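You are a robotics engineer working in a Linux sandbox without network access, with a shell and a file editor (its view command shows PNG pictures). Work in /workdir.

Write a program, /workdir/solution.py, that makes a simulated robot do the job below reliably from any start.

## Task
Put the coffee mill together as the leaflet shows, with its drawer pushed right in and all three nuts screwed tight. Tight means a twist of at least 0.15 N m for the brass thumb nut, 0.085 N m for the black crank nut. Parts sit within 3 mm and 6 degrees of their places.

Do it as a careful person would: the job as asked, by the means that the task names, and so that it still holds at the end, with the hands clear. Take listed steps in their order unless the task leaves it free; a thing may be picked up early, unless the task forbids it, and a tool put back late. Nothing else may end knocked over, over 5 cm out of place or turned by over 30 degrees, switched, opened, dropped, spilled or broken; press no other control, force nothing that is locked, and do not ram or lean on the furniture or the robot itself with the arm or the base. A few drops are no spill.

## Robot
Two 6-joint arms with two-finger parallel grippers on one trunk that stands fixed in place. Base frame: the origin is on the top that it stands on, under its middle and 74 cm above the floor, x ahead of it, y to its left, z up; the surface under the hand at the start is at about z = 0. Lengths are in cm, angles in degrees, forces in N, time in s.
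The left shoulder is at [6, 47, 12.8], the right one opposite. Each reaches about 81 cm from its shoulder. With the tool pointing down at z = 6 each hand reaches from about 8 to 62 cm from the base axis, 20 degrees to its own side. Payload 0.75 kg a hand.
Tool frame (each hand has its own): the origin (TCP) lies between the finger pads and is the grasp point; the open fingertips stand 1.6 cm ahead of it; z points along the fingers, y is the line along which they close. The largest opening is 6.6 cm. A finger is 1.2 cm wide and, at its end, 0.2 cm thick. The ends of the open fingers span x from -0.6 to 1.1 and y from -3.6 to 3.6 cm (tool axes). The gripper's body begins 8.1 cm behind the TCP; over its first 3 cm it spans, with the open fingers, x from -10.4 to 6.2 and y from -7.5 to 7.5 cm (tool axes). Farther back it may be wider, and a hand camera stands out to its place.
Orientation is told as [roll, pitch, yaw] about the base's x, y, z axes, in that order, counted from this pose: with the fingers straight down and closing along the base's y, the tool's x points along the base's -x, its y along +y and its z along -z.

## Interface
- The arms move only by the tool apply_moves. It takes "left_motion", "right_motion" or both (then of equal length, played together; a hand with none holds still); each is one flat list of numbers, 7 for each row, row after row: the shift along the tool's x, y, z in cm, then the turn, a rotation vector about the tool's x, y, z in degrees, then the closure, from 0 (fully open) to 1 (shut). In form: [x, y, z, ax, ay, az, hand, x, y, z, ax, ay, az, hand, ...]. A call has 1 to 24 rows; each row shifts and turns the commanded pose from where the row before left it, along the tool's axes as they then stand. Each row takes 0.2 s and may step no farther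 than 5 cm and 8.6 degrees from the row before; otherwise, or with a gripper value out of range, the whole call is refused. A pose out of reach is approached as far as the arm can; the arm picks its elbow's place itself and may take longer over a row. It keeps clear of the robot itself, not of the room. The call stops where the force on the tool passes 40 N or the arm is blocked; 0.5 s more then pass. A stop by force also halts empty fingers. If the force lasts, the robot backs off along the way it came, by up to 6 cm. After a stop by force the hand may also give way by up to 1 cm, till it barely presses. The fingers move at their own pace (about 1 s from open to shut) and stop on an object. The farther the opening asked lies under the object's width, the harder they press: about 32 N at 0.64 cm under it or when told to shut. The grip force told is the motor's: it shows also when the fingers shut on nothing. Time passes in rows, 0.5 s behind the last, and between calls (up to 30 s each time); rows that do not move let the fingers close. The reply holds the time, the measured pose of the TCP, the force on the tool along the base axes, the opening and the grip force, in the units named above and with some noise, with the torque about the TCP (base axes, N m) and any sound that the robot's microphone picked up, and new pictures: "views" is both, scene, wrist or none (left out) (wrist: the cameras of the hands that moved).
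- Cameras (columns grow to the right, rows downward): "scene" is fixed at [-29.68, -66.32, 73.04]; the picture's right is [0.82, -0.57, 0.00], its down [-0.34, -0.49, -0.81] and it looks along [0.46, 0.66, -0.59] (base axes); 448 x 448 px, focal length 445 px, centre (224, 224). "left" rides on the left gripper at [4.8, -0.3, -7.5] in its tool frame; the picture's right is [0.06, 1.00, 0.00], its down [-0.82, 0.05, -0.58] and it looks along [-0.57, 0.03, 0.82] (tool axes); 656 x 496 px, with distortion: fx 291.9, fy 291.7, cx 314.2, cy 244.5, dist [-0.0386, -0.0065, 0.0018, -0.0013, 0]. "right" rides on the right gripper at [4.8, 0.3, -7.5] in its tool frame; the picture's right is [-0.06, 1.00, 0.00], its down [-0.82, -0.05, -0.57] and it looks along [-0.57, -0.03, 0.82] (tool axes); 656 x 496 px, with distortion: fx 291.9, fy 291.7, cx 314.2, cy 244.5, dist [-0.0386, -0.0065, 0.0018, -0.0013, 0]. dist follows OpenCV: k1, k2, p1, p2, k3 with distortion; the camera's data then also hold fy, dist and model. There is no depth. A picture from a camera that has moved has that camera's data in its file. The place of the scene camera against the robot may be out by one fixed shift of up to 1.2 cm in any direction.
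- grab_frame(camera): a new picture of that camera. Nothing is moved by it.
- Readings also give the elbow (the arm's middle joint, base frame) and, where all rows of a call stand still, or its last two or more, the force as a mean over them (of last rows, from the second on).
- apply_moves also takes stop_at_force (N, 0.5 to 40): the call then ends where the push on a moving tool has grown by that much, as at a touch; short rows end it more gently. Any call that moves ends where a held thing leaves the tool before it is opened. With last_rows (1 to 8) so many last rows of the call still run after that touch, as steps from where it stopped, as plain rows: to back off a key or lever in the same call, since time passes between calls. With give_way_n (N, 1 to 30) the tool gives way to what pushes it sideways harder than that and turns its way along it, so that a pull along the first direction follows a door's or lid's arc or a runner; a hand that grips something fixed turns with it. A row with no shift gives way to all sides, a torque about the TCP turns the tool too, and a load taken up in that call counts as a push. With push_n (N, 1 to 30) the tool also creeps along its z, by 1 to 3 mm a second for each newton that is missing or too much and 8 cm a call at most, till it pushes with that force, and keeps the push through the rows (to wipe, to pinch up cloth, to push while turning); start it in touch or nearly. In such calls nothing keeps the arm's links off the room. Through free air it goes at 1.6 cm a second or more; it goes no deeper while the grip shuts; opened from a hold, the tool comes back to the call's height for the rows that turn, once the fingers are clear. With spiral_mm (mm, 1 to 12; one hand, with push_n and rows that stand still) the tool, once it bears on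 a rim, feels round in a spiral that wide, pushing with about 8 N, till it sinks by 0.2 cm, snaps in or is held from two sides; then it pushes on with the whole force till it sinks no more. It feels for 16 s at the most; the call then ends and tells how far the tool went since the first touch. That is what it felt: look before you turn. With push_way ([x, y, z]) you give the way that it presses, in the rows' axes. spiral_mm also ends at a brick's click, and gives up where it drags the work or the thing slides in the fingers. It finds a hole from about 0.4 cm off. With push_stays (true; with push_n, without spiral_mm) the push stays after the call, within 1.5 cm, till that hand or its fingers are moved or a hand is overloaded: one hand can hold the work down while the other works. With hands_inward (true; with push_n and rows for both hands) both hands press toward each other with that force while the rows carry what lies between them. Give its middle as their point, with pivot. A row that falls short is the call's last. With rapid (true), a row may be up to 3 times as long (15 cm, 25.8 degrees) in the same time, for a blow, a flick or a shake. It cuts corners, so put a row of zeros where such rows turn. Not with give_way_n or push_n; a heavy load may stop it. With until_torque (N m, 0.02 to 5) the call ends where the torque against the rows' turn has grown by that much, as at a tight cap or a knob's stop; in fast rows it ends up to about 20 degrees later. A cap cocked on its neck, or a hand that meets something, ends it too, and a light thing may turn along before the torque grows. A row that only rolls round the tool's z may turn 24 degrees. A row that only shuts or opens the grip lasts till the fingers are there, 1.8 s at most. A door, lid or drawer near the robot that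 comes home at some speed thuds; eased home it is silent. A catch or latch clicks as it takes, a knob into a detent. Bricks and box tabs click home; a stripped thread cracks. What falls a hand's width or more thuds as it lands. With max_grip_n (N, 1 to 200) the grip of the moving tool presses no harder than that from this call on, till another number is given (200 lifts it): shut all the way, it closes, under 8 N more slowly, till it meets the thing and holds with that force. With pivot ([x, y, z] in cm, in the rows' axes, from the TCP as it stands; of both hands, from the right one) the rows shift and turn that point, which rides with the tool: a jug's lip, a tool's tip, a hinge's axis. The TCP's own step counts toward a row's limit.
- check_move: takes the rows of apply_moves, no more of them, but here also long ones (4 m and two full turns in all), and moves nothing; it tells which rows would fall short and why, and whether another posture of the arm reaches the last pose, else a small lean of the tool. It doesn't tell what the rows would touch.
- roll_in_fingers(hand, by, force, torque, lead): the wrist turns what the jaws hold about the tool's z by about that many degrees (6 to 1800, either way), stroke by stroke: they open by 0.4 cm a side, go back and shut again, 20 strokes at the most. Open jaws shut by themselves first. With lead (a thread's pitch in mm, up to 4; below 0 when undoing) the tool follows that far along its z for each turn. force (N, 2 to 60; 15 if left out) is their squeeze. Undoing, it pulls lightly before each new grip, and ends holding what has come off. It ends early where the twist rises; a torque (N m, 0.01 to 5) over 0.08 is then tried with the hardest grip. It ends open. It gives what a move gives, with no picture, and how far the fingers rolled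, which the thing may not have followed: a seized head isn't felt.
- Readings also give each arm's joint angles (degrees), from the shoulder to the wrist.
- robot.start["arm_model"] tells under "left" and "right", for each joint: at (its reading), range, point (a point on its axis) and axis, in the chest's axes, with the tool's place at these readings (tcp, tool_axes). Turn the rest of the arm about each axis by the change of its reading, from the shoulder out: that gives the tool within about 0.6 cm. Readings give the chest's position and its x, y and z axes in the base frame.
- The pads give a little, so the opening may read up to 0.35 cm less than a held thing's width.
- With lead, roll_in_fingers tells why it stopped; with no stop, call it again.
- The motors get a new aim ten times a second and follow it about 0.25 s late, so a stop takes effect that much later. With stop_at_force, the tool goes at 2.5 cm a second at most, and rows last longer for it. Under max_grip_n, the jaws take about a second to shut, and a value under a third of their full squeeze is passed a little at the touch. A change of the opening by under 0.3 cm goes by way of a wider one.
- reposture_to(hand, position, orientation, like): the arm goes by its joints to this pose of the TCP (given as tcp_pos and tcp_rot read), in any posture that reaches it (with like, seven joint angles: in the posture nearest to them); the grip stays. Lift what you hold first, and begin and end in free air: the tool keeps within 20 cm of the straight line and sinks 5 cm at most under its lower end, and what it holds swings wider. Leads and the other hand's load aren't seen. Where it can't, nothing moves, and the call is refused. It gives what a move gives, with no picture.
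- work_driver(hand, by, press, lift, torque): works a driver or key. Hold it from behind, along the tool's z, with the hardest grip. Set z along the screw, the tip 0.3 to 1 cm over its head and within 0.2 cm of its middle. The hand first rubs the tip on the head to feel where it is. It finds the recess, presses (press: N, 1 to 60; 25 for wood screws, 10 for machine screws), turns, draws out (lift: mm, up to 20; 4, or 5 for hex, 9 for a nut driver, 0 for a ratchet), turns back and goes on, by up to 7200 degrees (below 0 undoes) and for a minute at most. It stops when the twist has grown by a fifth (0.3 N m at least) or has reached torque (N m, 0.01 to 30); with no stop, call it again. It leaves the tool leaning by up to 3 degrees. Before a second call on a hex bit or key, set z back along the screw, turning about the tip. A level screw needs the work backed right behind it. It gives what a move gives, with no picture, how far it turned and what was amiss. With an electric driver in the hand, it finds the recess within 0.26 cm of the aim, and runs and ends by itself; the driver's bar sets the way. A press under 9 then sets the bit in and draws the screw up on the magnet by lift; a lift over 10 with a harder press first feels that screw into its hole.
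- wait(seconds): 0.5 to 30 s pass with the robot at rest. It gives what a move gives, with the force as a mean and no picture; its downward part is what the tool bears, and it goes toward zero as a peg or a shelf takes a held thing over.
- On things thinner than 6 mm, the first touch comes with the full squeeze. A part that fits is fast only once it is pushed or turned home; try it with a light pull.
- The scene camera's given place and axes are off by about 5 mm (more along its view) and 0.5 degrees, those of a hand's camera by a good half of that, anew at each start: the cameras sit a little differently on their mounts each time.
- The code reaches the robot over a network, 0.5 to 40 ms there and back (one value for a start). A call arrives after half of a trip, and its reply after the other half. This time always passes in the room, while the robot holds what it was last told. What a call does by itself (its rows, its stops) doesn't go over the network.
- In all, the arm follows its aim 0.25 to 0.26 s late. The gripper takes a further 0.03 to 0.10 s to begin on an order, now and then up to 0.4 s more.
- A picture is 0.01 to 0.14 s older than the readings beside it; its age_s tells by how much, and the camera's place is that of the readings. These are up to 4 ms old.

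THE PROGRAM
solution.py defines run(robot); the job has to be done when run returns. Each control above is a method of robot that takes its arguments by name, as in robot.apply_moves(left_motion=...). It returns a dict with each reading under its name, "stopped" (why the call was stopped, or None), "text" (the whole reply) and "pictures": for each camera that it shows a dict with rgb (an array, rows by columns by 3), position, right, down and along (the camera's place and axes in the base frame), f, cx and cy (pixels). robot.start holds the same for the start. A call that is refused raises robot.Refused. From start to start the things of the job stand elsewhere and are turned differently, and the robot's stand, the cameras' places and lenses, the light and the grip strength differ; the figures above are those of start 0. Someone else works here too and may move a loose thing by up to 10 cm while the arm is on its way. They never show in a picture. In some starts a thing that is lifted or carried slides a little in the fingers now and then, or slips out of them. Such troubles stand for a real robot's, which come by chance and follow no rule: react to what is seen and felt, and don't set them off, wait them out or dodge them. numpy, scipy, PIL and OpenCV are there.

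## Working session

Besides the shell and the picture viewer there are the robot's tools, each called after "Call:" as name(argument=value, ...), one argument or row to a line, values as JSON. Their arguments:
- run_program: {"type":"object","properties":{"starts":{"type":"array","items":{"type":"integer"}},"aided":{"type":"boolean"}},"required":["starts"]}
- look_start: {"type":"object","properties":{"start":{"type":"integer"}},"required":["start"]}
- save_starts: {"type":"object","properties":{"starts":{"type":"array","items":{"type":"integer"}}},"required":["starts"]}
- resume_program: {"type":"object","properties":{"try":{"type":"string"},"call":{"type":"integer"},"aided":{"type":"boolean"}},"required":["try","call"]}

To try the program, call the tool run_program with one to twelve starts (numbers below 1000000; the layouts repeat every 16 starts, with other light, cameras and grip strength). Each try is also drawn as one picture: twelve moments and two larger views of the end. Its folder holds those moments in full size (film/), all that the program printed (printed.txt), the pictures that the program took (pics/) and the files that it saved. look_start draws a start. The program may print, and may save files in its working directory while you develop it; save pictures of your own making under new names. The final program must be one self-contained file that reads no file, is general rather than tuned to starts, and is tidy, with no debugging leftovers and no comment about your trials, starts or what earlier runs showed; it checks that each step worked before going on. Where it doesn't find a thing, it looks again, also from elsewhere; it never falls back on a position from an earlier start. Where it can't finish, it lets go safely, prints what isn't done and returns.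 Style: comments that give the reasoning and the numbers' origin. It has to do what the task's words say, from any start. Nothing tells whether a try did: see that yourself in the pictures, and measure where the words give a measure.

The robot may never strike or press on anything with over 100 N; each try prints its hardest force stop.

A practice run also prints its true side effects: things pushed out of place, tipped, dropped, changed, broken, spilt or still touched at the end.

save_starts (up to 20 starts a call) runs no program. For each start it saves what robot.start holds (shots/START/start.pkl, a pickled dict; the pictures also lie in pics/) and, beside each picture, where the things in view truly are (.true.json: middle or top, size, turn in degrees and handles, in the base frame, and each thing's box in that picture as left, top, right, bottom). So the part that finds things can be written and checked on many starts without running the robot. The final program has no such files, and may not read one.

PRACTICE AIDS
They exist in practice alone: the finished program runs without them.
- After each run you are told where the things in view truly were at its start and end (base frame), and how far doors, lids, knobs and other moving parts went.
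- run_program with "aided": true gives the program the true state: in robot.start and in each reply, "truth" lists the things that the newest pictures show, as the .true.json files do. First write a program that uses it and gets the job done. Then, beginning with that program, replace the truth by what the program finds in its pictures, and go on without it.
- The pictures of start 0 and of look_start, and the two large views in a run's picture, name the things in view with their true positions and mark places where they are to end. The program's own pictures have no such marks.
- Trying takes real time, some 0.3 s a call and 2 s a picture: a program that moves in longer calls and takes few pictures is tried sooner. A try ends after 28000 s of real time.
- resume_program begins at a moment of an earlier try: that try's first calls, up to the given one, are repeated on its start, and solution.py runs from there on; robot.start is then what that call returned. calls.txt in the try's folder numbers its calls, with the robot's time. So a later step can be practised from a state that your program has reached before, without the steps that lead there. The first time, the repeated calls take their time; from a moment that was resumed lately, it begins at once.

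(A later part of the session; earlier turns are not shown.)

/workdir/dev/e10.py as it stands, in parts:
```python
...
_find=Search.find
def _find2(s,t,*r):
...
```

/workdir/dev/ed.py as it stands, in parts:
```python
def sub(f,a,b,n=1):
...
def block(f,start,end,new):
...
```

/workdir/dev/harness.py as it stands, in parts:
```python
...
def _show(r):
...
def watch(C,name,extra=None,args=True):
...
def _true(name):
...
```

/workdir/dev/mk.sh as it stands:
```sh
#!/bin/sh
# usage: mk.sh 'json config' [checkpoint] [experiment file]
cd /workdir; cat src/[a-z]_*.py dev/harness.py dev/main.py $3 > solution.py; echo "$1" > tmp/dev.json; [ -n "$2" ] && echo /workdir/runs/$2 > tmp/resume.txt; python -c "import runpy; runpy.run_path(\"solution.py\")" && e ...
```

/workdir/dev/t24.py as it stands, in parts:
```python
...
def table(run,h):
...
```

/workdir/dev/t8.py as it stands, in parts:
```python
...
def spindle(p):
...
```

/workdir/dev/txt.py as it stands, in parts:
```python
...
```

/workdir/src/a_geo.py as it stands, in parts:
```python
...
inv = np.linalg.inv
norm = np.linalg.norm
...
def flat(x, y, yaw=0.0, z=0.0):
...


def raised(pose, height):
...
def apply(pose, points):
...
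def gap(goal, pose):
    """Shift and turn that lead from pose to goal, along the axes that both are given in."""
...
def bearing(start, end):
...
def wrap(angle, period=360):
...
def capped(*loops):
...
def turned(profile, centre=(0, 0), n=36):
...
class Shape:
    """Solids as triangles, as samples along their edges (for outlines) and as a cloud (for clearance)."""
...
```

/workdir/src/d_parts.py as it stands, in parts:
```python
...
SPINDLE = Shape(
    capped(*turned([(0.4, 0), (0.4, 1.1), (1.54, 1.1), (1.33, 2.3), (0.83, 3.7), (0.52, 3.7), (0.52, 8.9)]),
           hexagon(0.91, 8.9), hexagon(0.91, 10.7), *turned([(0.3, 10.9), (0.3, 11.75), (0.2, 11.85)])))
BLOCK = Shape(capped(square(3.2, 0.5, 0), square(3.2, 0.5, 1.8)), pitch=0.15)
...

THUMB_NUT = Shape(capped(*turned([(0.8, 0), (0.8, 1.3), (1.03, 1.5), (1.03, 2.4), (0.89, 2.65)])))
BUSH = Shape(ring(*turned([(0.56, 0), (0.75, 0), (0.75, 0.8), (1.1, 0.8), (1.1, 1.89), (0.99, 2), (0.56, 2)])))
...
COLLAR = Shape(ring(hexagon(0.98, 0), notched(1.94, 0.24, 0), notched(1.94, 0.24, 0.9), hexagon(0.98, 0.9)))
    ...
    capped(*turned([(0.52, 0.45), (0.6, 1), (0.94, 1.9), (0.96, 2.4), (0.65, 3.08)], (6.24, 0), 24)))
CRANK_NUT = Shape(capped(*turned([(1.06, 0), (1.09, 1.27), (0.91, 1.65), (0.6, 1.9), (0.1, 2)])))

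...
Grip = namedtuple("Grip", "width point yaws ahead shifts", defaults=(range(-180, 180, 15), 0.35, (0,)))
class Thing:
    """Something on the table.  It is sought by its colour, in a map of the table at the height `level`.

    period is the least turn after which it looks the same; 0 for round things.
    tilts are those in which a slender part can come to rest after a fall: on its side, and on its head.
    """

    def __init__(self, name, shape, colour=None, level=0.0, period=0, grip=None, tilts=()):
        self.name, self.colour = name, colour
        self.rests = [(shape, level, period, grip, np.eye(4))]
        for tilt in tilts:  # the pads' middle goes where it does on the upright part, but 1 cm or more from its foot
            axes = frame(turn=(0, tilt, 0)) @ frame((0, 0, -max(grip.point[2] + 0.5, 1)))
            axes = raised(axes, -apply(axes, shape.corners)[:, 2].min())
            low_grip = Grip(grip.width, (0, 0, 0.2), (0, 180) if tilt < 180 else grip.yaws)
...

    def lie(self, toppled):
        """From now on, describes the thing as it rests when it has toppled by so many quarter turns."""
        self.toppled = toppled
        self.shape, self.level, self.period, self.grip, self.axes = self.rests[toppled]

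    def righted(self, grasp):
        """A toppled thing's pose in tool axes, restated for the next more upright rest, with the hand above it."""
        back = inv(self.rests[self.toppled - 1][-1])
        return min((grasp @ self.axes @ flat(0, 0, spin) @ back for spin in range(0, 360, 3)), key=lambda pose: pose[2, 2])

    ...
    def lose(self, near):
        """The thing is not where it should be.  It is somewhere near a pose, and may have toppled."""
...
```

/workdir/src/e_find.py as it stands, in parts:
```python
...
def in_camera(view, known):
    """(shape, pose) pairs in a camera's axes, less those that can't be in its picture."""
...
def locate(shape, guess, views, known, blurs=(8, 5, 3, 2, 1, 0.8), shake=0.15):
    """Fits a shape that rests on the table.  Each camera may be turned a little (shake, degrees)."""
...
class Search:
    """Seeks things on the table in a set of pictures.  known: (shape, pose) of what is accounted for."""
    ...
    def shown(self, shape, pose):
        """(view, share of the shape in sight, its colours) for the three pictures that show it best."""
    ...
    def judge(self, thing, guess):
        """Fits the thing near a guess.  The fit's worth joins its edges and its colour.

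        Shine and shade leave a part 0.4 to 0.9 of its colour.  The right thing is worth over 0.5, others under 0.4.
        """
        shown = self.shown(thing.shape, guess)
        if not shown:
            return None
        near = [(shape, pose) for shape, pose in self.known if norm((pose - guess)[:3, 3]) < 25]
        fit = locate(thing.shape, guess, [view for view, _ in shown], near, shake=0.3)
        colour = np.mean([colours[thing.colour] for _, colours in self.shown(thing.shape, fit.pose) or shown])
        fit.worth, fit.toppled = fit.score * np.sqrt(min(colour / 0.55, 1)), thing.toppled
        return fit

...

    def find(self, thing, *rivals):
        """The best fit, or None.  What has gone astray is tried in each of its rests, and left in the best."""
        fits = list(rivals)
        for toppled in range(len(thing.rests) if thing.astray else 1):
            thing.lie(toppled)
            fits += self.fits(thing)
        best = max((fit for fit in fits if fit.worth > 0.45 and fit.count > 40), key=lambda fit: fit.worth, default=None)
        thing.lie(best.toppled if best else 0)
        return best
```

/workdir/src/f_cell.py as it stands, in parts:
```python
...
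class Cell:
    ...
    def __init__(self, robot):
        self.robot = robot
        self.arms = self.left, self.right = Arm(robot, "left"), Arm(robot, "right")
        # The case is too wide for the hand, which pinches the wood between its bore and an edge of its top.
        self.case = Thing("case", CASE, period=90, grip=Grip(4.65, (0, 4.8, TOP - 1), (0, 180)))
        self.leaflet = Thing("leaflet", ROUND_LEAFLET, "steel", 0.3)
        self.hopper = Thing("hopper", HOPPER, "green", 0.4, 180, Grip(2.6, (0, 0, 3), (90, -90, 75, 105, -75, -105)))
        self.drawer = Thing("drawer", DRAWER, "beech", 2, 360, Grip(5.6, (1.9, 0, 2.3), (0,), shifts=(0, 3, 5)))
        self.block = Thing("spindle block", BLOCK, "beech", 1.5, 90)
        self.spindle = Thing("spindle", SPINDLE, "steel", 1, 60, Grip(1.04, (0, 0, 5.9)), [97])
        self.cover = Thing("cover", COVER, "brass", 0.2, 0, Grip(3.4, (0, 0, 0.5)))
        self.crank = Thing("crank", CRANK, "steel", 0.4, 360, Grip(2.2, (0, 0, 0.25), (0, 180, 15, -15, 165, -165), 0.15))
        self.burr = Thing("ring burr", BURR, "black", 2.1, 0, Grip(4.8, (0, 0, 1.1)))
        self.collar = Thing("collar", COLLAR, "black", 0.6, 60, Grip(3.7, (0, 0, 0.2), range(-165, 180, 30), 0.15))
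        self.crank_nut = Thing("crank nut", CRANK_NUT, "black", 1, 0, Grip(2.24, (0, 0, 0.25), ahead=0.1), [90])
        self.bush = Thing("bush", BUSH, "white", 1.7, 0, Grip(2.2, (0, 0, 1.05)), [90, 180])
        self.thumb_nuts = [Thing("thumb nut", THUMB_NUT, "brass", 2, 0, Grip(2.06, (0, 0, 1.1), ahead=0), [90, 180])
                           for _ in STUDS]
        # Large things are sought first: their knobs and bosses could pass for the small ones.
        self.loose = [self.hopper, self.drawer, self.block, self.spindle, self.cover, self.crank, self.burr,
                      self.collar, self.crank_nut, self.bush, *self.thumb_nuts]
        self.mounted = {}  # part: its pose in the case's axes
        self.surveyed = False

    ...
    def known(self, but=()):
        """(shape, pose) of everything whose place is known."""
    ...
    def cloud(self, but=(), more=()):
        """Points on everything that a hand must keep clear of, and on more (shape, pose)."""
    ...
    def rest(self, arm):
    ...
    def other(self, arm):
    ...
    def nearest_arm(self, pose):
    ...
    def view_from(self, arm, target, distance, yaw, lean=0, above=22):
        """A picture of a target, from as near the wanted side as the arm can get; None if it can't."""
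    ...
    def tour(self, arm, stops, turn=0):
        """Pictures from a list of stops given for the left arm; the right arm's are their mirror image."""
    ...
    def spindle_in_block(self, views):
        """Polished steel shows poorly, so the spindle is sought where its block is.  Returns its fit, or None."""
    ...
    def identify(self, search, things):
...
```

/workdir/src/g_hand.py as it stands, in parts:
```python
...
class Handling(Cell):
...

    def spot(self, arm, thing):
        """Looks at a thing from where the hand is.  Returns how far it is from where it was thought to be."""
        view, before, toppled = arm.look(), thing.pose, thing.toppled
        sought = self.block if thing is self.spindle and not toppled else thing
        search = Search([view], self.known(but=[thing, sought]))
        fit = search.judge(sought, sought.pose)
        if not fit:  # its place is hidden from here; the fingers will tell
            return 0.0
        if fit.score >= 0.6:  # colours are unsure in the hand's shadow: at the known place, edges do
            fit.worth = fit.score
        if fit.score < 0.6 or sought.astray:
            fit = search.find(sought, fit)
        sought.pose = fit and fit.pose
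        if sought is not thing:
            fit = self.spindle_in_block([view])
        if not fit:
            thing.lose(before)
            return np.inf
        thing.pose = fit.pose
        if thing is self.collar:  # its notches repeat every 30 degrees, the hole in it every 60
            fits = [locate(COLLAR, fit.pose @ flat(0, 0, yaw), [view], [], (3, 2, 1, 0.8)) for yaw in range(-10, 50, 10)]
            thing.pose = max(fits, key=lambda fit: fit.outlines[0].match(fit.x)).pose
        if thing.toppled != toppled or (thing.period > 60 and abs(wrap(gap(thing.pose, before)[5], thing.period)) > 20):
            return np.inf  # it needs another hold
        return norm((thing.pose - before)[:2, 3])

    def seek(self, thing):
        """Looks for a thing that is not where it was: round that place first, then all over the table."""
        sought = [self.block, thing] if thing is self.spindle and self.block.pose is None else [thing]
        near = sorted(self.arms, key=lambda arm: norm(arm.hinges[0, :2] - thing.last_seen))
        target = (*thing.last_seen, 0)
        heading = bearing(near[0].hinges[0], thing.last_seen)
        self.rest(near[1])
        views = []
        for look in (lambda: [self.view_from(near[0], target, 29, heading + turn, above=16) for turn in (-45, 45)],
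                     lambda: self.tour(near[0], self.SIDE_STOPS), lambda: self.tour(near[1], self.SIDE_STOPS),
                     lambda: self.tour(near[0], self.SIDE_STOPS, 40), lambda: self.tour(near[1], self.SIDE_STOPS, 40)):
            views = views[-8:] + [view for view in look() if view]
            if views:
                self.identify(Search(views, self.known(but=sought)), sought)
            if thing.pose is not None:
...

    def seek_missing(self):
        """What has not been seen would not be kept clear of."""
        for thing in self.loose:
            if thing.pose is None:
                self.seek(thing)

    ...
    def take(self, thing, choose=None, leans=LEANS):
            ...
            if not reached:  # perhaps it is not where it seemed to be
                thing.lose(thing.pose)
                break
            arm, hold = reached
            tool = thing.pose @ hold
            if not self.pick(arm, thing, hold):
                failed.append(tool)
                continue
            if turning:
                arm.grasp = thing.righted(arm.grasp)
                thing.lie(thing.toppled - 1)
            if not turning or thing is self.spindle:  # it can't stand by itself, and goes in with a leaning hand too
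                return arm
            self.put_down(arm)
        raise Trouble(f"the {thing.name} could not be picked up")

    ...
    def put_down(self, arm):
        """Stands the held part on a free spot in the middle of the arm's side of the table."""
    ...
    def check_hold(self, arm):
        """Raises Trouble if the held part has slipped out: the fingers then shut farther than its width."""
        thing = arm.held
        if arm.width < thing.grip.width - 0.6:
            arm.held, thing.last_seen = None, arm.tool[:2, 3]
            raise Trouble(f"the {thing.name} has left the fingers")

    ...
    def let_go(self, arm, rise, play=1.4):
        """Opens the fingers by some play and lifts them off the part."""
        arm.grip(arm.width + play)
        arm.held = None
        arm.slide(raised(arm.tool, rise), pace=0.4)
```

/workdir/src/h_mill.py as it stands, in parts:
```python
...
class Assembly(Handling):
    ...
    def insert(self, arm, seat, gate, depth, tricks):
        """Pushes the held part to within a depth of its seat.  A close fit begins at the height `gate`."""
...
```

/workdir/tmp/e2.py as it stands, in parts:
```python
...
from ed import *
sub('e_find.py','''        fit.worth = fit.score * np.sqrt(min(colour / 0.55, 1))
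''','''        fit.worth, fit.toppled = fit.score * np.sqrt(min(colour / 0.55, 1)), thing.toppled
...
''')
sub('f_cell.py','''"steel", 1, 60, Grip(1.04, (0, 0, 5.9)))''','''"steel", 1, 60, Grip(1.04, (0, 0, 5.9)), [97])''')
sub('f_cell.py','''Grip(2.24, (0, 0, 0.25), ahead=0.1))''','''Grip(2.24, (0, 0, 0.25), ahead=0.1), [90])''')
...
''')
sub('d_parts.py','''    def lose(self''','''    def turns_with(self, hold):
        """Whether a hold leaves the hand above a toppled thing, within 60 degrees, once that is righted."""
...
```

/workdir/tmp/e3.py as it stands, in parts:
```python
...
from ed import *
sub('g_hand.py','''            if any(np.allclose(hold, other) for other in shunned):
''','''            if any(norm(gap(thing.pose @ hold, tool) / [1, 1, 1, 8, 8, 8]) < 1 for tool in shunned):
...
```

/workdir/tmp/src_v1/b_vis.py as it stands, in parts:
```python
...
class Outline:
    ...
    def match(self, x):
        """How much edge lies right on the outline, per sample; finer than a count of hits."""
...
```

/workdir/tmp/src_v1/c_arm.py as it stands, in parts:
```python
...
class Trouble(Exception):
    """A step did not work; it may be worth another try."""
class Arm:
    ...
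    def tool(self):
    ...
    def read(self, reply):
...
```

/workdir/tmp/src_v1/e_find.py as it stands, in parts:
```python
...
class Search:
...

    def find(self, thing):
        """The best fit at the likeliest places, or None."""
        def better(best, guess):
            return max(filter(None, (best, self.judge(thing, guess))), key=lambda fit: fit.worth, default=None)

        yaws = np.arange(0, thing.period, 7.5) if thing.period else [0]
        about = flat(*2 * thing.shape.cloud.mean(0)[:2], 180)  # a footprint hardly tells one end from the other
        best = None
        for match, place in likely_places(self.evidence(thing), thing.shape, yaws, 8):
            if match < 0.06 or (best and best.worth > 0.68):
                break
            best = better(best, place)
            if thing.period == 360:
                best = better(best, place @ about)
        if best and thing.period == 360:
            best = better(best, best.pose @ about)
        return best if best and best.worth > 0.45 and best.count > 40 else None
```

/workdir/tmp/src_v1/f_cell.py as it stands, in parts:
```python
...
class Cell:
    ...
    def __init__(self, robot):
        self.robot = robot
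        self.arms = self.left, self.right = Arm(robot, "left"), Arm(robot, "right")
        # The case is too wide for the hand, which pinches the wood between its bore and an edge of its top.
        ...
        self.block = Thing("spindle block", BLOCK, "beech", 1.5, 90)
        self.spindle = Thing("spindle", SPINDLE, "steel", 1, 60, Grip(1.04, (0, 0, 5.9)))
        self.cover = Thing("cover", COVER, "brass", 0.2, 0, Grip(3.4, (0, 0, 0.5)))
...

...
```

```bash
cd /workdir && cat dev/e10.py dev/t58.py dev/lg.py; ls runs | tail -8; sed -n 385,410p runs/036s140/calls.txt | cut -c1-220; python dev/txt.py 036s140 396 404 | cut -c1-400
```

```text
_take=Handling.take
def _drop(s,thing,choose=None,leans=LEANS):
    arm=_take(s,thing,choose,leans)
    if choose and not hasattr(thing,'dropped') and thing.name in CFG.get('drop',()):
        thing.dropped=1; rng=np.random.default_rng(TAP.n)
        T=raised(arm.tool,rng.uniform(1,7))
        for _ in range(30):
            G=frame((*rng.uniform(0,1,1)*(np.array([19,0])-T[:2,3])*(.35 if thing is s.spindle else .12),0))@T@frame(turn=(0,rng.choice([-1,1])*rng.uniform(*CFG.get('lean',(15,35))),0))
            p=arm.line(arm.tool,G,arm.joints)
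            if p and arm.room(p,s.cloud())>.5 and arm.allows(p): arm.follow(p); break
        arm.grip(OPEN); s.robot.wait(seconds=2); arm.look(); say('DROPPED',thing.name,_show(arm.tool),*_true(thing.name)); arm.slide(raised(arm.tool,5)); arm.grip(0); s.check_hold(arm)
    return arm
Handling.take=_drop
CFG=_js.load(open('/workdir/tmp/dev.json'))
watch(Handling,'pick',lambda s,r,a,t,h:(t.toppled,*_true(t.name)),args=False)
_pd=Assembly.put_down
def _pd2(s,a):
    t=a.held; _pd(s,a); a.look(); say('PUT',t.name,t.toppled,_show(t.pose),*_true(t.name))
Assembly.put_down=_pd2
_find=Search.find
def _find2(s,t,*r):
    f=_find(s,t,*r)
    if t.astray: say('FIND',t.name,t.toppled,f and '%.2f/%.2f'%(f.worth,f.score))
    return f
Search.find=_find2
if CFG.get('only'):
    _steps=Assembly.steps
    def steps(s):
        S=dict(_steps(s)); ok=lambda a,h:(0,)
        return [(n,S[n]) for n in ('survey','finding all parts')]+[(t.name,lambda t=t:s.put_down(s.take(t,ok,SLIGHT_LEANS))) for t in (s.crank_nut,s.bush,s.thumb_nuts[1])]+[('spindle',S['spindle'])]
    Assembly.steps=steps
    _persist=Assembly.persist
    def persist(s,step): _persist(s,step); return True
    Assembly.persist=persist
"""crops of toppled things: t58.py name run..."""
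from lg import *
name=sys.argv[1]; ims=[]
for run in sys.argv[2:]:
    L=Log(run.replace('s','_start')); C=[]
    for d in L.log:
        for t in d['truth'] or []:
            if name in t['name'] and t['tilt']>20 and (name!='spindle' or 'steel' in t['name']):
                p=np.array(t['centre']); q=apply(inv(d['pose']),p)
                if q[2]>3 and abs(q[0]/q[2])<.9 and abs(q[1]/q[2])<.7: C.append((norm(q),d,t,p))
    C.sort(key=lambda c:c[0]); last=[]
    for r,d,t,p in C:
        if any(norm(d['pose'][:3,3]-x)<2 for x in last) or len(last)>=3: continue
        last.append(d['pose'][:3,3]); v=L.view(d); el=np.degrees(np.arcsin((d['pose'][2,3]-p[2])/r))
        ims.append(crop(v,Shape(box(-1.2,1.2,-1.2,1.2,-1.2,1.2)),frame(p),200,16,.5,'%s %d t%d e%d'%(run[4:],d['n'],t['tilt'],el)))
montage(ims,6)
print(t)
import sys,os; sys.path.insert(0,'/workdir/dev')
from dbg import *
import fake
os.system('cd /workdir; cat src/[a-z]_*.py > tmp/sol_%d.py'%os.getpid()); S=fake.load('/workdir/tmp/sol_%d.py'%os.getpid()); os.remove('/workdir/tmp/sol_%d.py'%os.getpid())
globals().update({k:v for k,v in vars(S).items() if k[0]!='_'})
class R: pass
class Log:
    def __init__(s,run):
        D=s.D=pickle.load(open(f'/workdir/runs/{run}/log.pkl','rb')); r=R(); r.start=D['start']; s.arms={n:Arm(r,n) for n in('left','right')}; s.calls=D.get('calls'); s.log=D['log']
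    def view(s,d):
        if isinstance(d,int): d=[e for e in s.log if e['n']==d][0]
        p=dict(d['pic']); a=s.arms[d['name']]
        if p['rgb'].ndim<3: p['rgb']=cv2.imdecode(p['rgb'],1)
        a.joints,a.width,a.errors=d['joints'],d['width'],d['errors']; a.mount=d.get('mount',a.mount); a.robot=R(); a.robot.grab_frame=lambda camera:{'pictures':{camera:p}}
        v=a.look(); v.tag,v.n,v.truth,v.d=d['tag'],d.get('n'),d['truth'],d; return v
    def views(s,tag=None): return [s.view(d) for d in s.log if tag is None or d['tag']==tag]
SH={'spindle block':BLOCK,'spindle':SPINDLE,'drawer':DRAWER,'ring burr':BURR,'iron hopper':HOPPER,'bush':BUSH,'cover':COVER,'collar':COLLAR,'steel crank':CRANK,'thumb nut':THUMB_NUT,'crank nut':CRANK_NUT,'leaflet':LEAFLET,'case':CASE}
def true_pose(t):
    k=[k for k in SH if k in t['name']][0]; x,y,z=t['centre']; yaw=t['yaw']
    if k=='drawer': return k,flat(x,y,yaw+90)@flat(-4,0)
    if k=='steel crank': return k,flat(x,y,yaw)@flat(-1.1,0)
    if k=='leaflet': return k,flat(x,y,yaw+90)@flat(-9.65,0)
    return k,flat(x,y,yaw+90*(k=='case'),.7*(k=='spindle'))
def crop(v,shape,pose,size=400,pad=16,gamma=.65,tag=None):
    u=v.pixels(apply(inv(v.pose)@pose,shape.corners)); lo,hi=np.clip(u.min(0)-pad,0,[655,495]).astype(int),np.clip(u.max(0)+pad,0,[656,496]).astype(int)
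    if (hi-lo).min()<5: return np.zeros((9,9,3),np.uint8)
    return pic(v.rgb[lo[1]:hi[1],lo[0]:hi[0]],size/(hi-lo).max(),gamma,tag)
def target(v):
    key={'hopper':'iron hopper','crank':'steel crank'}.get(v.tag,v.tag)
    P=[p for p in map(true_pose,v.truth) if p[0]==key]
    return min(P,key=lambda p:norm((p[1]-v.pose)[:3,3])) if P else (None,None)

import glob
def layout(n):
    T={}
    for f in glob.glob(f'/workdir/shots/{n}/**/*.true.json',recursive=True):
        d=json.load(open(f)); d=d if isinstance(d,list) else next(v for v in d.values() if isinstance(v,list))
        for t in d: T[t['name']+(str(t['centre']) if 'thumb' in t['name'] else '')]=t
    return [true_pose(t) for t in T.values()]
class Sv(Log):
    def __init__(s,n):
        D=s.D=pickle.load(open(f'/workdir/tmp/sv/{n}.pkl','rb')); r=R(); r.start=D['start']; s.cell=Assembly(r); s.arms={a.name:a for a in s.cell.arms}; s.log=D['log']; s.cell.case.pose=D['case']
        s.V=s.views(); s.T=[true_pose(t) for t in D['truth']]
    def truths(s,thing):
        key={'hopper':'iron hopper','crank':'steel crank'}.get(thing.name,thing.name)
        return [p for k,p in s.T if k==key]
def svs(): return sorted(int(f.split('/')[-1][:-4]) for f in glob.glob('/workdir/tmp/sv/*.pkl'))
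035_start125
035_start127
036_start128
036_start129
036_start131
036_start134
036_start136
036_start140
396 grab_ right [] [] [] [] ['taken']
397 apply right [ 18.  -32.7   5.4] [ 3.7 10.6 45.1] [ 45.7 -14.1   0.  141.7   4.3  62.9  -1.4] [  4.9 -48.1  43.2] []
398 apply right [ 18.2 -32.7   4.9] [ 3.6 10.7 44.5] [ 45.6 -12.8   0.  141.8   4.4  61.7  -1.1] [  5.4 -47.6  43.4] []
399 apply right [ 18.3 -32.5   4.6] [ 3.8 10.4 44.1] [ 45.6 -12.3   0.  142.    4.7  60.8  -0.8] [  5.8 -47.4  43.4] []
400 apply right [ 18.3 -32.3   4.2] [ 3.7 10.6 44.1] [ 45.9 -11.1   0.  142.    4.7  59.7  -0.6] [  6.1 -47.   43.5] []
401 apply right [ 18.3 -32.6   3.8] [ 3.5 10.7 44.2] [ 45.6 -10.8   0.  142.6   4.4  58.9  -1. ] [  6.2 -46.9  43.5] []
402 apply right [ 18.4 -32.6   3.8] [ 3.4 10.3 43.9] [ 45.4 -10.9   0.  142.7   4.3  58.6  -0.8] [  6.2 -46.8  43.4] ['stops so far: 1, the hardest at 40 N', 'stopped in row 2 (right hand): the force on the tool passed its limit at 40 N (the readings are from after the stop); the commanded pose is now the measured one']
403 apply right [ 18.4 -32.6   6.7] [ 3.7 10.7 44.3] [ 45.3 -15.1   0.  139.8   4.3  66.   -0.8] [  4.5 -48.6  43.5] ['stops so far: 1, the hardest at 40 N']
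404 check right [] [] [] [] ['every row is in reach']sed: can't read runs/036s140/calls.txt: No such file or directory
```

```bash
cd /workdir && cat dev/harness.py dev/main.py; cat dev/tr.sh; df -h /workdir | tail -1
```

```text
# ---- development harness (never part of the final program)
import pickle as _pk, json as _js, os as _os, time as _tm, builtins as _bi, traceback as _tb
np.set_printoptions(precision=2,suppress=True,linewidth=220)
class Tap:
    def __init__(s,robot,start,n=0):
        s.robot,s.start,s.n,s.Refused=robot,start,n,robot.Refused; s.calls=[]; s.cap=1e9; s.views=[]; s.tag=''; s.truth={}; s.t=0; s.note(robot.start)
    def note(s,o):
        s.last=o; s.t=o.get('t',s.t)
        for t in o.get('truth') or []: s.truth[t['name']]=t
    def __getattr__(s,name):
        f=getattr(s.robot,name)
        def call(**k):
            if s.t>getattr(s,'cap',1e9) or s.n>2600: raise RuntimeError('time cap')
            o=f(**k); s.n+=1; s.note(o); s.calls.append((s.n,name,s.tag,k,{a:b for a,b in o.items() if a not in('pictures',)}))
            if o.get('stopped'): say('STOP',o['stopped'][:150])
            return o
        return call
TAP=None
def say(*a):
    with open('trace.txt','a') as f: _bi.print('[%d %.0f]'%(TAP.n,TAP.t),*[('%.3f'%x if isinstance(x,float) else x) for x in a],file=f)
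_look=Arm.look
def _rec(a):
    v=_look(a); p=dict(TAP.last['pictures'][a.name]); p['rgb']=(cv2.imencode('.png',p['rgb']) if TAP.tag=='survey' else cv2.imencode('.jpg',p['rgb'],[cv2.IMWRITE_JPEG_QUALITY,98,cv2.IMWRITE_JPEG_SAMPLING_FACTOR,cv2.IMWRITE_JPEG_SAMPLING_FACTOR_444]))[1]; v.n=TAP.n
    TAP.views.append(dict(n=TAP.n,name=a.name,pic=p,tag=TAP.tag,joints=v.joints,width=a.width,truth=TAP.last.get('truth'),errors=a.errors,mount=a.mount,pose=v.pose,held=a.held and a.held.name,grasp=a.grasp)); return v
Arm.look=_rec
def _plain(v,things):
    if isinstance(v,Thing): return ('@thing',things.index(v))
    if isinstance(v,dict): return ('@dict',[(_plain(k,things),_plain(x,things)) for k,x in v.items()])
    if isinstance(v,list): return ('@list',[_plain(x,things) for x in v])
    if v is None or isinstance(v,(int,float,str,np.ndarray,np.generic,tuple)): return v
    raise TypeError
def _unplain(v,things):
    if isinstance(v,tuple) and v and isinstance(v[0],str):
        if v[0]=='@thing': return things[v[1]]
        if v[0]=='@dict': return {_unplain(k,things):_unplain(x,things) for k,x in v[1]}
        if v[0]=='@list': return [_unplain(x,things) for x in v[1]]
    return v
def _objects(c): things=[c.case,c.leaflet,*c.loose]; return things,[c,*c.arms,*things]
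def checkpoint(c,label):
    things,objs=_objects(c); state=[]
    for o in objs:
        d={}
        for k,v in vars(o).items():
            if k in('reply','level','period','colour','robot','arms') or (o in things and k not in('pose','home')): continue
            try: d[k]=_plain(v,things)
            except (TypeError,ValueError): pass
        state.append(d)
    _pk.dump(dict(start=TAP.start,state=state,n=TAP.n,label=label),open('ck_%d.pkl'%TAP.n,'wb')); say('CHECKPOINT',label)
def begin(robot,Class):
    """returns the cell, and the checkpoint's label if this is a resumed try"""
    global TAP
    ck=None
    if robot.start.get('t',0)>0 or 'arm_model' not in robot.start: ck=_pk.load(open(open('/workdir/tmp/resume.txt').read().strip(),'rb'))
    TAP=Tap(robot,ck['start'] if ck else robot.start,ck['n'] if ck else 0); c=Class(TAP)
    if ck:
        things,objs=_objects(c)
        for o,d in zip(objs,ck['state']): vars(o).update({k:_unplain(v,things) for k,v in d.items()})
        if 'left_tcp_pos' in robot.start:
            for a in c.arms: a.read(robot.start)
    return c,ck and ck['label']
def finish():
    b=_pk.dumps(dict(log=TAP.views,calls=TAP.calls,start=TAP.start,fits=getattr(TAP,'fits',[])))
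    open('log.pkl','wb').write(b)
_fit=Fit.__init__
def _fit2(s,outlines,x,sigma,blurs):
    _fit(s,outlines,x,sigma,blurs)
    if TAP and getattr(outlines[0].view,'n',0) and TAP.tag!='survey':
        TAP.fits.append([(o.view.n,NAMES.get(id(o.shape),'?'),s.score,(o.at+o.across*o.shift(s.x)[:,None]).astype(np.float16),o.hits(s.x),s.x) for o in outlines])
Fit.__init__=_fit2
NAMES={id(v):k for k,v in list(globals().items()) if isinstance(v,Shape)}
def _show(r):
    if isinstance(r,Fit): return 'fit %.2f/%d%s %s'%(r.score,r.count,' w%.2f'%r.worth if hasattr(r,'worth') else '',r.x[:6])
    if isinstance(r,np.ndarray) and r.shape==(4,4): return '(%.2f %.2f %.2f y%.1f t%.1f)'%(*r[:3,3],yaw_of(r if r[2,2]>0 else r@frame(turn=FINGERS_DOWN)),min(tilt_of(r),180-tilt_of(r)))
    if isinstance(r,(Arm,Thing)): return r.name
    if isinstance(r,(tuple,list)): return ' '.join(_show(x) for x in r[:6])
    if isinstance(r,float): return '%.2f'%r
    return '' if isinstance(r,(View,cKDTree)) else str(r)[:60]
def watch(C,name,extra=None,args=True):
    if not hasattr(C,name): return
    f=getattr(C,name)
    def g(s,*a,**k):
        r=f(s,*a,**k); say(name,_show(a) if args else '','->',_show(r),*(extra(s,r,*a,**k) if extra else ())); return r
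    setattr(C,name,g)
def _true(name):
    t=[t for t in TAP.last.get('truth') or TAP.truth.values() if name.split()[-1] in t['name'] and name.split()[0] in t['name'] and (name!='hopper' or 'iron' in t['name']) and (name!='crank' or 'steel' in t['name']) and (name!='spindle' or 'steel' in t['name'])]
    if name=='thumb nut': t=sorted(t,key=lambda x:min(norm(np.array(x['centre'])-a.tool[:3,3]) for a in TAP.cell.arms))[:1]
    return ['TRUE %s y%d t%d z%s'%(x['centre'][:2],x['yaw'],x['tilt'],x['foot_top_z'][0]) for x in t]
watch(Search,'judge',lambda s,r,t,g:() if TAP.tag=='survey' else ()) if 0 else None
watch(Handling,'spot',lambda s,r,a,t:(_show(t.pose),'%.2f'%TAP.fits[-1][0][2] if TAP.fits else '',*_true(t.name)))
watch(Handling,'reach_for',args=False)
watch(Handling,'seek',lambda s,r,t:(_show(t.pose),*_true(t.name)))
watch(Handling,'check_load',lambda s,r,a,v:('w%.2f'%a.width,'grasp',a.grasp[:3,3],*_true(a.held.name)),args=False)
def _txt(r): return [l.replace('the commanded pose is now the measured one','') for l in r['text'].splitlines() if not l.startswith(('left','right','chest','t:'))]
watch(Arm,'glide',lambda a,r,g,*x,**k:(x[:2],gap(a.tool,g),'F',a.force.round(),*(_true(a.held.name) if a.held else ())),args=False)
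watch(Arm,'press',lambda a,r,*x,**k:(k,_show(a.tool),'F',a.force.round(),*(_true(a.held.name) if a.held else ()),_txt(a.reply)),args=False)
watch(Assembly,'sight',lambda s,r,a,**k:('%.2f'%TAP.fits[-1][0][2],*_true('case')),args=False)
watch(Assembly,'line_up',args=False)
watch(Assembly,'inspect',lambda s,r,v,c,p,*x:(p.name,_show(r.pose),*_true(p.name)),args=False)
watch(Assembly,'room_for_drawer',lambda s,r,a:(_show(s.case.pose),))
watch(Assembly,'move_case',lambda s,r,g:(_show(s.case.pose),*_true('case')))
watch(Assembly,'drawer_gap',lambda s,r,a:(*_true('drawer'),*_true('case')))
watch(Assembly,'put_down')
watch(Assembly,'check_seat')
watch(Assembly,'find_case',lambda s,r:(_show(s.case.pose),*_true('case')))
_run=run
def print(*a,**k):
    if a and isinstance(a[0],Exception): say('TROUBLE',repr(a[0]),_tb.format_exc().splitlines()[-4:-1:2]); _bi.print('TROUBLE',TAP.tag,str(a[0])[:70],end='; ')
    else: _bi.print(*a,**k)
def run(robot):
    global Assembly
    cfg=_js.load(open('/workdir/tmp/dev.json')); Class=Assembly; c,label=begin(robot,Assembly); TAP.fits=[]; TAP.cell=c; t0=_tm.process_time()
    cfg.update(cfg.get(_os.getcwd().split('start')[-1],{})); TAP.cap=cfg.get('cap',1e9)
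    steps=c.steps(); names=[n for n,_ in steps]
    steps=[(n,f) for n,f in steps[names.index(label)+1 if label else 0:names.index(cfg.get('until',names[-1]))+1] if not any(n.startswith(s) for s in cfg.get('skip',()))]
    def tagged(name,f):
        def g():
            TAP.tag=name; f(); say('DONE',name,'cpu %.0f'%(_tm.process_time()-t0)); checkpoint(c,name)
        return g
    c.steps=lambda:[(n,tagged(n,f)) for n,f in steps]
    Assembly=lambda robot:c
    try: _run(robot); _bi.print('t %.0f'%TAP.t)
    except Exception as e:
        say(_tb.format_exc()); _bi.print('FAILED',TAP.tag,repr(e)[:150])
    finally: Assembly=Class; finish()
#!/bin/sh
# tr.sh run from to [pattern]
r=$(echo $1 | sed 's/s/_start/'); awk -v a=$2 -v b=$3 '/^\[[0-9]+ /{n=substr($1,2)+0} n>=a&&n<=b' /workdir/runs/$r/trace.txt | grep -v '^  \|Traceback\|CHECKP' | grep -E "${4:-.}" | sed 's/  */ /g; s/\[ /[/g; s/the left tool went since the first touch/went/; s/the right tool went since the first touch/went/; s/stopped in row [0-9]* (.* hand): //; s/it sank and bears again, or is held from two sides/SANK/' | cut -c1-${W:-190}
/dev/vda        252G  6.9G   75G   9% /
```

```bash
cd /workdir && sh dev/tr.sh 036s140 330 410; python dev/show.py 036s140:396 
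```

```text
[333 300] reach_for -> right (0.03 -0.11 2.68 y-75.0 t12.0)
[334 300] FIND bush 1 0.52/0.52
[334 300] spot right bush -> inf (18.31 -34.44 0.07 y-109.7 t0.0) 0.34 TRUE [19.3, -34.0] y81 t69 z-0.7
[334 300] pick -> False 1 TRUE [19.3, -34.0] y81 t69 z-0.7
[338 308] reach_for -> right (-0.57 0.00 1.78 y180.0 t12.0)
[339 308] FIND bush 1 0.48/0.48
[339 308] spot right bush -> inf (18.35 -34.21 0.04 y146.7 t0.0) 0.38 TRUE [19.3, -34.0] y81 t69 z-0.7
[339 308] pick -> False 1 TRUE [19.3, -34.0] y81 t69 z-0.7
[342 313] reach_for -> right (-0.12 0.00 2.01 y0.0 t24.0)
[343 313] FIND bush 1 0.50/0.50
[343 313] spot right bush -> inf (18.50 -33.86 -0.07 y46.7 t0.0) 0.28 TRUE [19.3, -34.0] y81 t69 z-0.7
[343 313] pick -> False 1 TRUE [19.3, -34.0] y81 t69 z-0.7
[347 320] reach_for -> right (0.57 0.00 1.78 y0.0 t12.0)
[348 320] FIND bush 1 0.51/0.51
[348 320] spot right bush -> inf (18.34 -34.22 0.06 y148.9 t0.0) 0.36 TRUE [19.3, -34.0] y81 t69 z-0.7
[348 320] pick -> False 1 TRUE [19.3, -34.0] y81 t69 z-0.7
[352 326] reach_for -> right (-0.76 0.00 1.73 y180.0 t24.0)
[353 326] spot right bush -> 0.00 (18.34 -34.22 0.06 y148.9 t0.0) 0.36 TRUE [19.3, -34.0] y81 t69 z-0.7
[356 329] glide -> True (1.1, 1.5) [0.08 0.08 1.15 0.15 0.14 -0.01] F [2. 0. 5.]
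[357 329] FIND bush 1 0.47/0.47
[357 329] spot right bush -> inf (18.90 -34.30 -0.04 y-33.7 t0.0) 0.28 TRUE [19.3, -34.0] y81 t69 z-0.7
[358 332] pick -> False 1 TRUE [19.3, -34.0] y81 t69 z-0.7
[361 333] reach_for -> right (0.57 0.00 1.78 y0.0 t12.0)
[362 333] FIND bush 1 0.49/0.49
[362 333] spot right bush -> inf (18.37 -34.18 -0.02 y151.5 t0.0) 0.00 TRUE [19.3, -34.0] y81 t69 z-0.7
[362 333] pick -> False 1 TRUE [19.3, -34.0] y81 t69 z-0.7
[366 342] reach_for -> right (-0.33 0.00 2.04 y0.0 t35.0)
[367 342] FIND bush 0 0.56/0.56
[367 342] spot right bush -> inf (10.02 -29.94 -0.08 y-2.3 t0.0) 0.29 TRUE [19.3, -34.0] y81 t69 z-0.7
[367 342] pick -> False 0 TRUE [19.3, -34.0] y81 t69 z-0.7
[367 342] TROUBLE Trouble('the bush could not be picked up') [' arm=_take(s,thing,choose,leans)', ' raise Trouble(f"the {thing.name} could not be picked up")']
[380 357] reach_for -> right (0.15 0.55 2.53 y75.0 t12.0)
[381 357] spot right bush -> 0.00 (10.02 -29.94 -0.08 y-2.3 t0.0) 0.29 TRUE [19.3, -34.0] y81 t69 z-0.7
[384 360] glide -> True (1.1, 1.5) [0.01 -0. 1.12 -0.1 -0.09 -0.1 ] F [1. 2. 6.]
[385 360] spot right bush -> 0.00 (10.02 -29.94 -0.08 y-2.3 t0.0) 0.29 TRUE [19.3, -34.0] y81 t69 z-0.7
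[389 364] glide -> True (0,) [0.07 -0.15 -0.04 -0.33 0.36 0.18] F [-2. -4. 2.]
[393 367] check_load -> fit 0.39/218 [-0.09 -0. 0.03 0.05 -0.76 0.22] w2.30 grasp [-0.19 -0.01 2.56] TRUE [19.3, -34.0] y81 t69 z-0.7
[393 367] pick -> True 0 TRUE [19.3, -34.0] y81 t69 z-0.7
[397 370] check_load -> fit 0.34/216 [0. -0.01 -0. -0.05 -0.08 -0.21] w2.30 grasp [-0.19 -0.02 2.56] TRUE [19.3, -34.0] y81 t69 z-0.7
[402 375] STOP the force on the tool passed its limit at 40 N (the readings are from after the stop); the commanded pose is now the me
[402 375] glide -> False (0.3, 0.6) [0.14 0.12 1.27 0.39 -0.31 -0.35] F [0. -1. 7.] TRUE [19.8, -34.3] y78 t69 z-0.7
[407 379] check_load -> fit 0.37/214 [0.02 0.06 0.01 0.21 0.41 0.49] w2.26 grasp [-0.16 0.03 2.57] TRUE [19.3, -34.1] y56 t90 z-0.4
```

View /workdir/tmp/m.png

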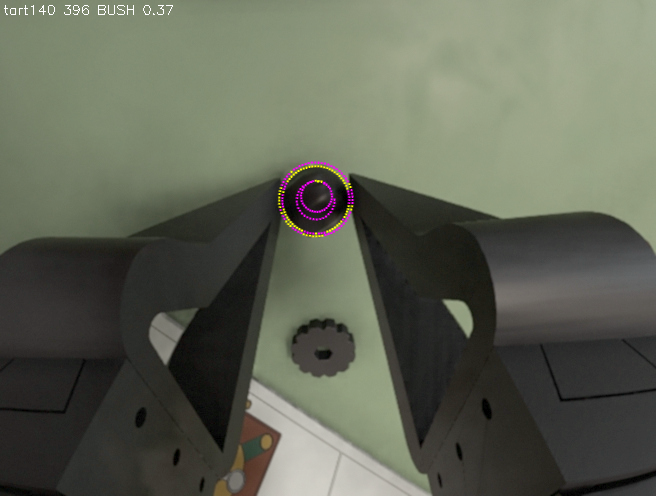

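```bash
cd /workdir && cat dev/ed.py && cp -r src tmp/src_v2a && python - <<'P'
import sys; sys.path.insert(0,'dev')
from ed import *
sub('d_parts.py','''    tilts are those in which a slender part can come to rest after a fall: on its side, and on its head.
''','''    tilts are those in which a slender part can come to rest after a fall: on its side, and last on its head.
''')
sub('d_parts.py','''    def lie(self, toppled):
        """From now on, describes the thing as it rests when it has toppled by so many quarter turns."""
        self.toppled = toppled
''','''    def lie(self, toppled):
        """From now on, describes the thing in one of its rests.  A quarter turn would bring it to the next rest."""
        self.toppled, self.next_rest = toppled, int(toppled == len(self.rests) - 1)
''')
sub('d_parts.py','''restated for the next more upright rest, with the hand above it."""
        back = inv(self.rests[self.toppled - 1][-1])''','''restated for the next rest, with the hand above it."""
        back = inv(self.rests[self.next_rest][-1])''')
sub('d_parts.py','''THUMB_NUT = Shape(capped(*turned([(0.8, 0), (0.8, 1.3),''','''THUMB_NUT = Shape(capped(*turned([(0.4, 1), (0.4, 0), (0.8, 0), (0.8, 1.3),''')
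sub('d_parts.py','''CRANK_NUT = Shape(capped(*turned([(1.06, 0),''','''CRANK_NUT = Shape(capped(*turned([(0.4, 1), (0.4, 0), (1.06, 0),''')
sub('f_cell.py','''Grip(1.04, (0, 0, 5.9)), [97])''','''Grip(1.04, (0, 0, 5.9)))''')
sub('f_cell.py','''ahead=0.1), [90])''','''ahead=0.1), [76, 180])''')
sub('f_cell.py','''(0, 0, 1.05)), [90, 180])''','''(0, 0, 1.05)), [90, 67, 180])''')
sub('f_cell.py','''ahead=0), [90, 180])''','''ahead=0), [83, 180])''')
sub('e_find.py','''        colour = np.mean([colours[thing.colour] for _, colours in self.shown(thing.shape, fit.pose) or shown])
''','''        there = self.shown(thing.shape, fit.pose)
        if not there and norm((fit.pose - guess)[:2, 3]) > 1:  # it has been drawn onto something that is known
            return None
        colour = np.mean([colours[thing.colour] for _, colours in there or shown])
''')
sub('e_find.py','''    def find(self, thing, *rivals):
        """The best fit, or None.  What has gone astray is tried in each of its rests, and left in the best."""
        fits = list(rivals)
        for toppled in range(len(thing.rests) if thing.astray else 1):
''','''    def find(self, thing):
        """The best fit, or None.  What has gone astray is tried in each of its rests, and left in the best."""
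        fits = []
        for toppled in range(len(thing.rests)) if thing.astray else [thing.toppled]:
''')
sub('e_find.py','''        thing.lie(best.toppled if best else 0)
''','''        if best:
            thing.lie(best.toppled)
''')
block('g_hand.py','    def spot(self, arm, thing):','    def seek_missing(self):','''    def spot(self, arm, thing):
        """Looks at a thing from where the hand is.  Returns how far it is from where it was thought to be."""
        view, before = arm.look(), thing.pose
        sought = self.block if thing is self.spindle else thing
        search = Search([view], self.known(but=[thing, sought]))
        fit = search.judge(sought, sought.pose)
        if not fit:  # its place is hidden from here; the fingers will tell
            return 0.0
        if fit.score < 0.6:  # colours are unsure in the hand's shadow: at the known place, edges do
            fit = search.find(sought) or (fit if fit.worth > 0.45 else None)
        sought.pose = fit and fit.pose
        if sought is not thing:
            fit = self.spindle_in_block([view])
        if not fit:
            thing.lose(before)
            return np.inf
        thing.pose = fit.pose
        if thing is self.collar:  # its notches repeat every 30 degrees, the hole in it every 60
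            fits = [locate(COLLAR, fit.pose @ flat(0, 0, yaw), [view], [], (3, 2, 1, 0.8)) for yaw in range(-10, 50, 10)]
            thing.pose = max(fits, key=lambda fit: fit.outlines[0].match(fit.x)).pose
        if thing.period > 60 and abs(wrap(gap(thing.pose, before)[5], thing.period)) > 20:  # it needs another hold
            return np.inf
        return norm((thing.pose - before)[:2, 3])

    def examine(self, thing):
        """Finds how a thing rests that may have toppled.  That shows from low and near by, but hardly from above."""
        arm, target = self.nearest_arm(thing.pose), apply(thing.pose, thing.shape.cloud.mean(0))
        heading = bearing(arm.hinges[0], target)
        self.rest(self.other(arm))
        views = list(filter(None, (self.view_from(arm, target, 20, heading + turn, above=-14) for turn in (-80, 0, 80))))
        if views:
            self.identify(Search(views, self.known(but=[thing])), [thing])
        thing.astray = thing.pose is None

    def seek(self, thing):
        """Looks for a thing that is not where it was: round that place first, then all over the table."""
        sought = [self.block, thing] if thing is self.spindle and self.block.pose is None else [thing]
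        near = sorted(self.arms, key=lambda arm: norm(arm.hinges[0, :2] - thing.last_seen))
        target = (*thing.last_seen, 0)
        heading = bearing(near[0].hinges[0], thing.last_seen)
        self.rest(near[1])
        views = []
        for look in (lambda: [self.view_from(near[0], target, 29, heading + turn, above=16) for turn in (-45, 45)],
                     lambda: self.tour(near[0], self.SIDE_STOPS), lambda: self.tour(near[1], self.SIDE_STOPS),
                     lambda: self.tour(near[0], self.SIDE_STOPS, 40), lambda: self.tour(near[1], self.SIDE_STOPS, 40)):
            views = views[-8:] + [view for view in look() if view]
            if views:
                self.identify(Search(views, self.known(but=sought)), sought)
            if thing.pose is not None and thing.astray and len(thing.rests) > 1:
                self.examine(thing)
            if thing.pose is not None:
                return
        raise Trouble(f"the {thing.name} is nowhere to be seen")

''')
sub('g_hand.py','''            if turning:
                arm.grasp = thing.righted(arm.grasp)
                thing.lie(thing.toppled - 1)
            if not turning or thing is self.spindle:  # it can't stand by itself, and goes in with a leaning hand too
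                return arm
            self.put_down(arm)
''','''            if not turning:
                return arm
            arm.grasp = thing.righted(arm.grasp)
            thing.lie(thing.next_rest)
            self.put_down(arm)
            thing.lose(thing.pose)  # it may roll or tip once it is let go
''')
sub('g_hand.py','''            arm.held, thing.last_seen = None, arm.tool[:2, 3]
''','''            arm.held = None
            thing.lose(arm.tool)
''')
P
grep -n "def seek_missing" -B3 -A3 src/g_hand.py
python - <<'P'
s=open('/workdir/dev/e10.py').read()
s=s.replace("+[('spindle',S['spindle'])]","").replace("def _find2(s,t,*r):\n    f=_find(s,t,*r)","def _find2(s,t):\n    f=_find(s,t)")
s+="watch(Handling,'examine',lambda s,r,t:(t.toppled,_show(t.pose),*_true(t.name)))\n"
open('/workdir/dev/e10.py','w').write(s)
P
sh dev/mk.sh '{"cap":1000,"only":1,"drop":["thumb nut","bush","crank nut"]}' '' dev/e10.py
```

```text
def sub(f,a,b,n=1):
    f='/workdir/src/'+f; s=open(f).read(); assert s.count(a)>=1,(f,a); assert n!=1 or s.count(a)==1,(f,a,s.count(a)); open(f,'w').write(s.replace(a,b))
def block(f,start,end,new):
    f='/workdir/src/'+f; s=open(f).read(); assert s.count(start)==1,(f,start,s.count(start)); i=s.index(start); j=s.index(end,i+1) if end else len(s); open(f,'w').write(s[:i]+new+s[j:])
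98-                return
99-        raise Trouble(f"the {thing.name} is nowhere to be seen")
100-
101:    def seek_missing(self):
102-        """What has not been seen would not be kept clear of."""
103-        for thing in self.loose:
104-            if thing.pose is None:
built
```

```bash
cd /workdir && python - <<'P'
import sys; sys.path.insert(0,'dev')
from ed import *
block('f_cell.py','    def spindle_in_block(self, views):','    def identify(','''    def spindle_in_block(self, views):
        """Polished steel shows poorly, so the spindle is sought where its block is.  Returns its fit, or None."""
        if self.block.pose is None:
            return None
        block = [(BLOCK, self.block.pose)]
        fits = [locate(SPINDLE, raised(self.block.pose, 0.7), [view], block, (5, 3, 2, 1, 0.8))
                for view in views if in_camera(view, block)]
        needed = 0.55 if self.spindle.astray else 0  # once it may have fallen, it has to show; it scores 0.7 or more
        return max((fit for fit in fits if fit.score >= needed), key=lambda fit: fit.score, default=None)

''')
P
sh dev/mk.sh '{"cap":1000,"only":1,"drop":["thumb nut","bush","crank nut"]}' '' dev/e10.py
```

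```text
built
```

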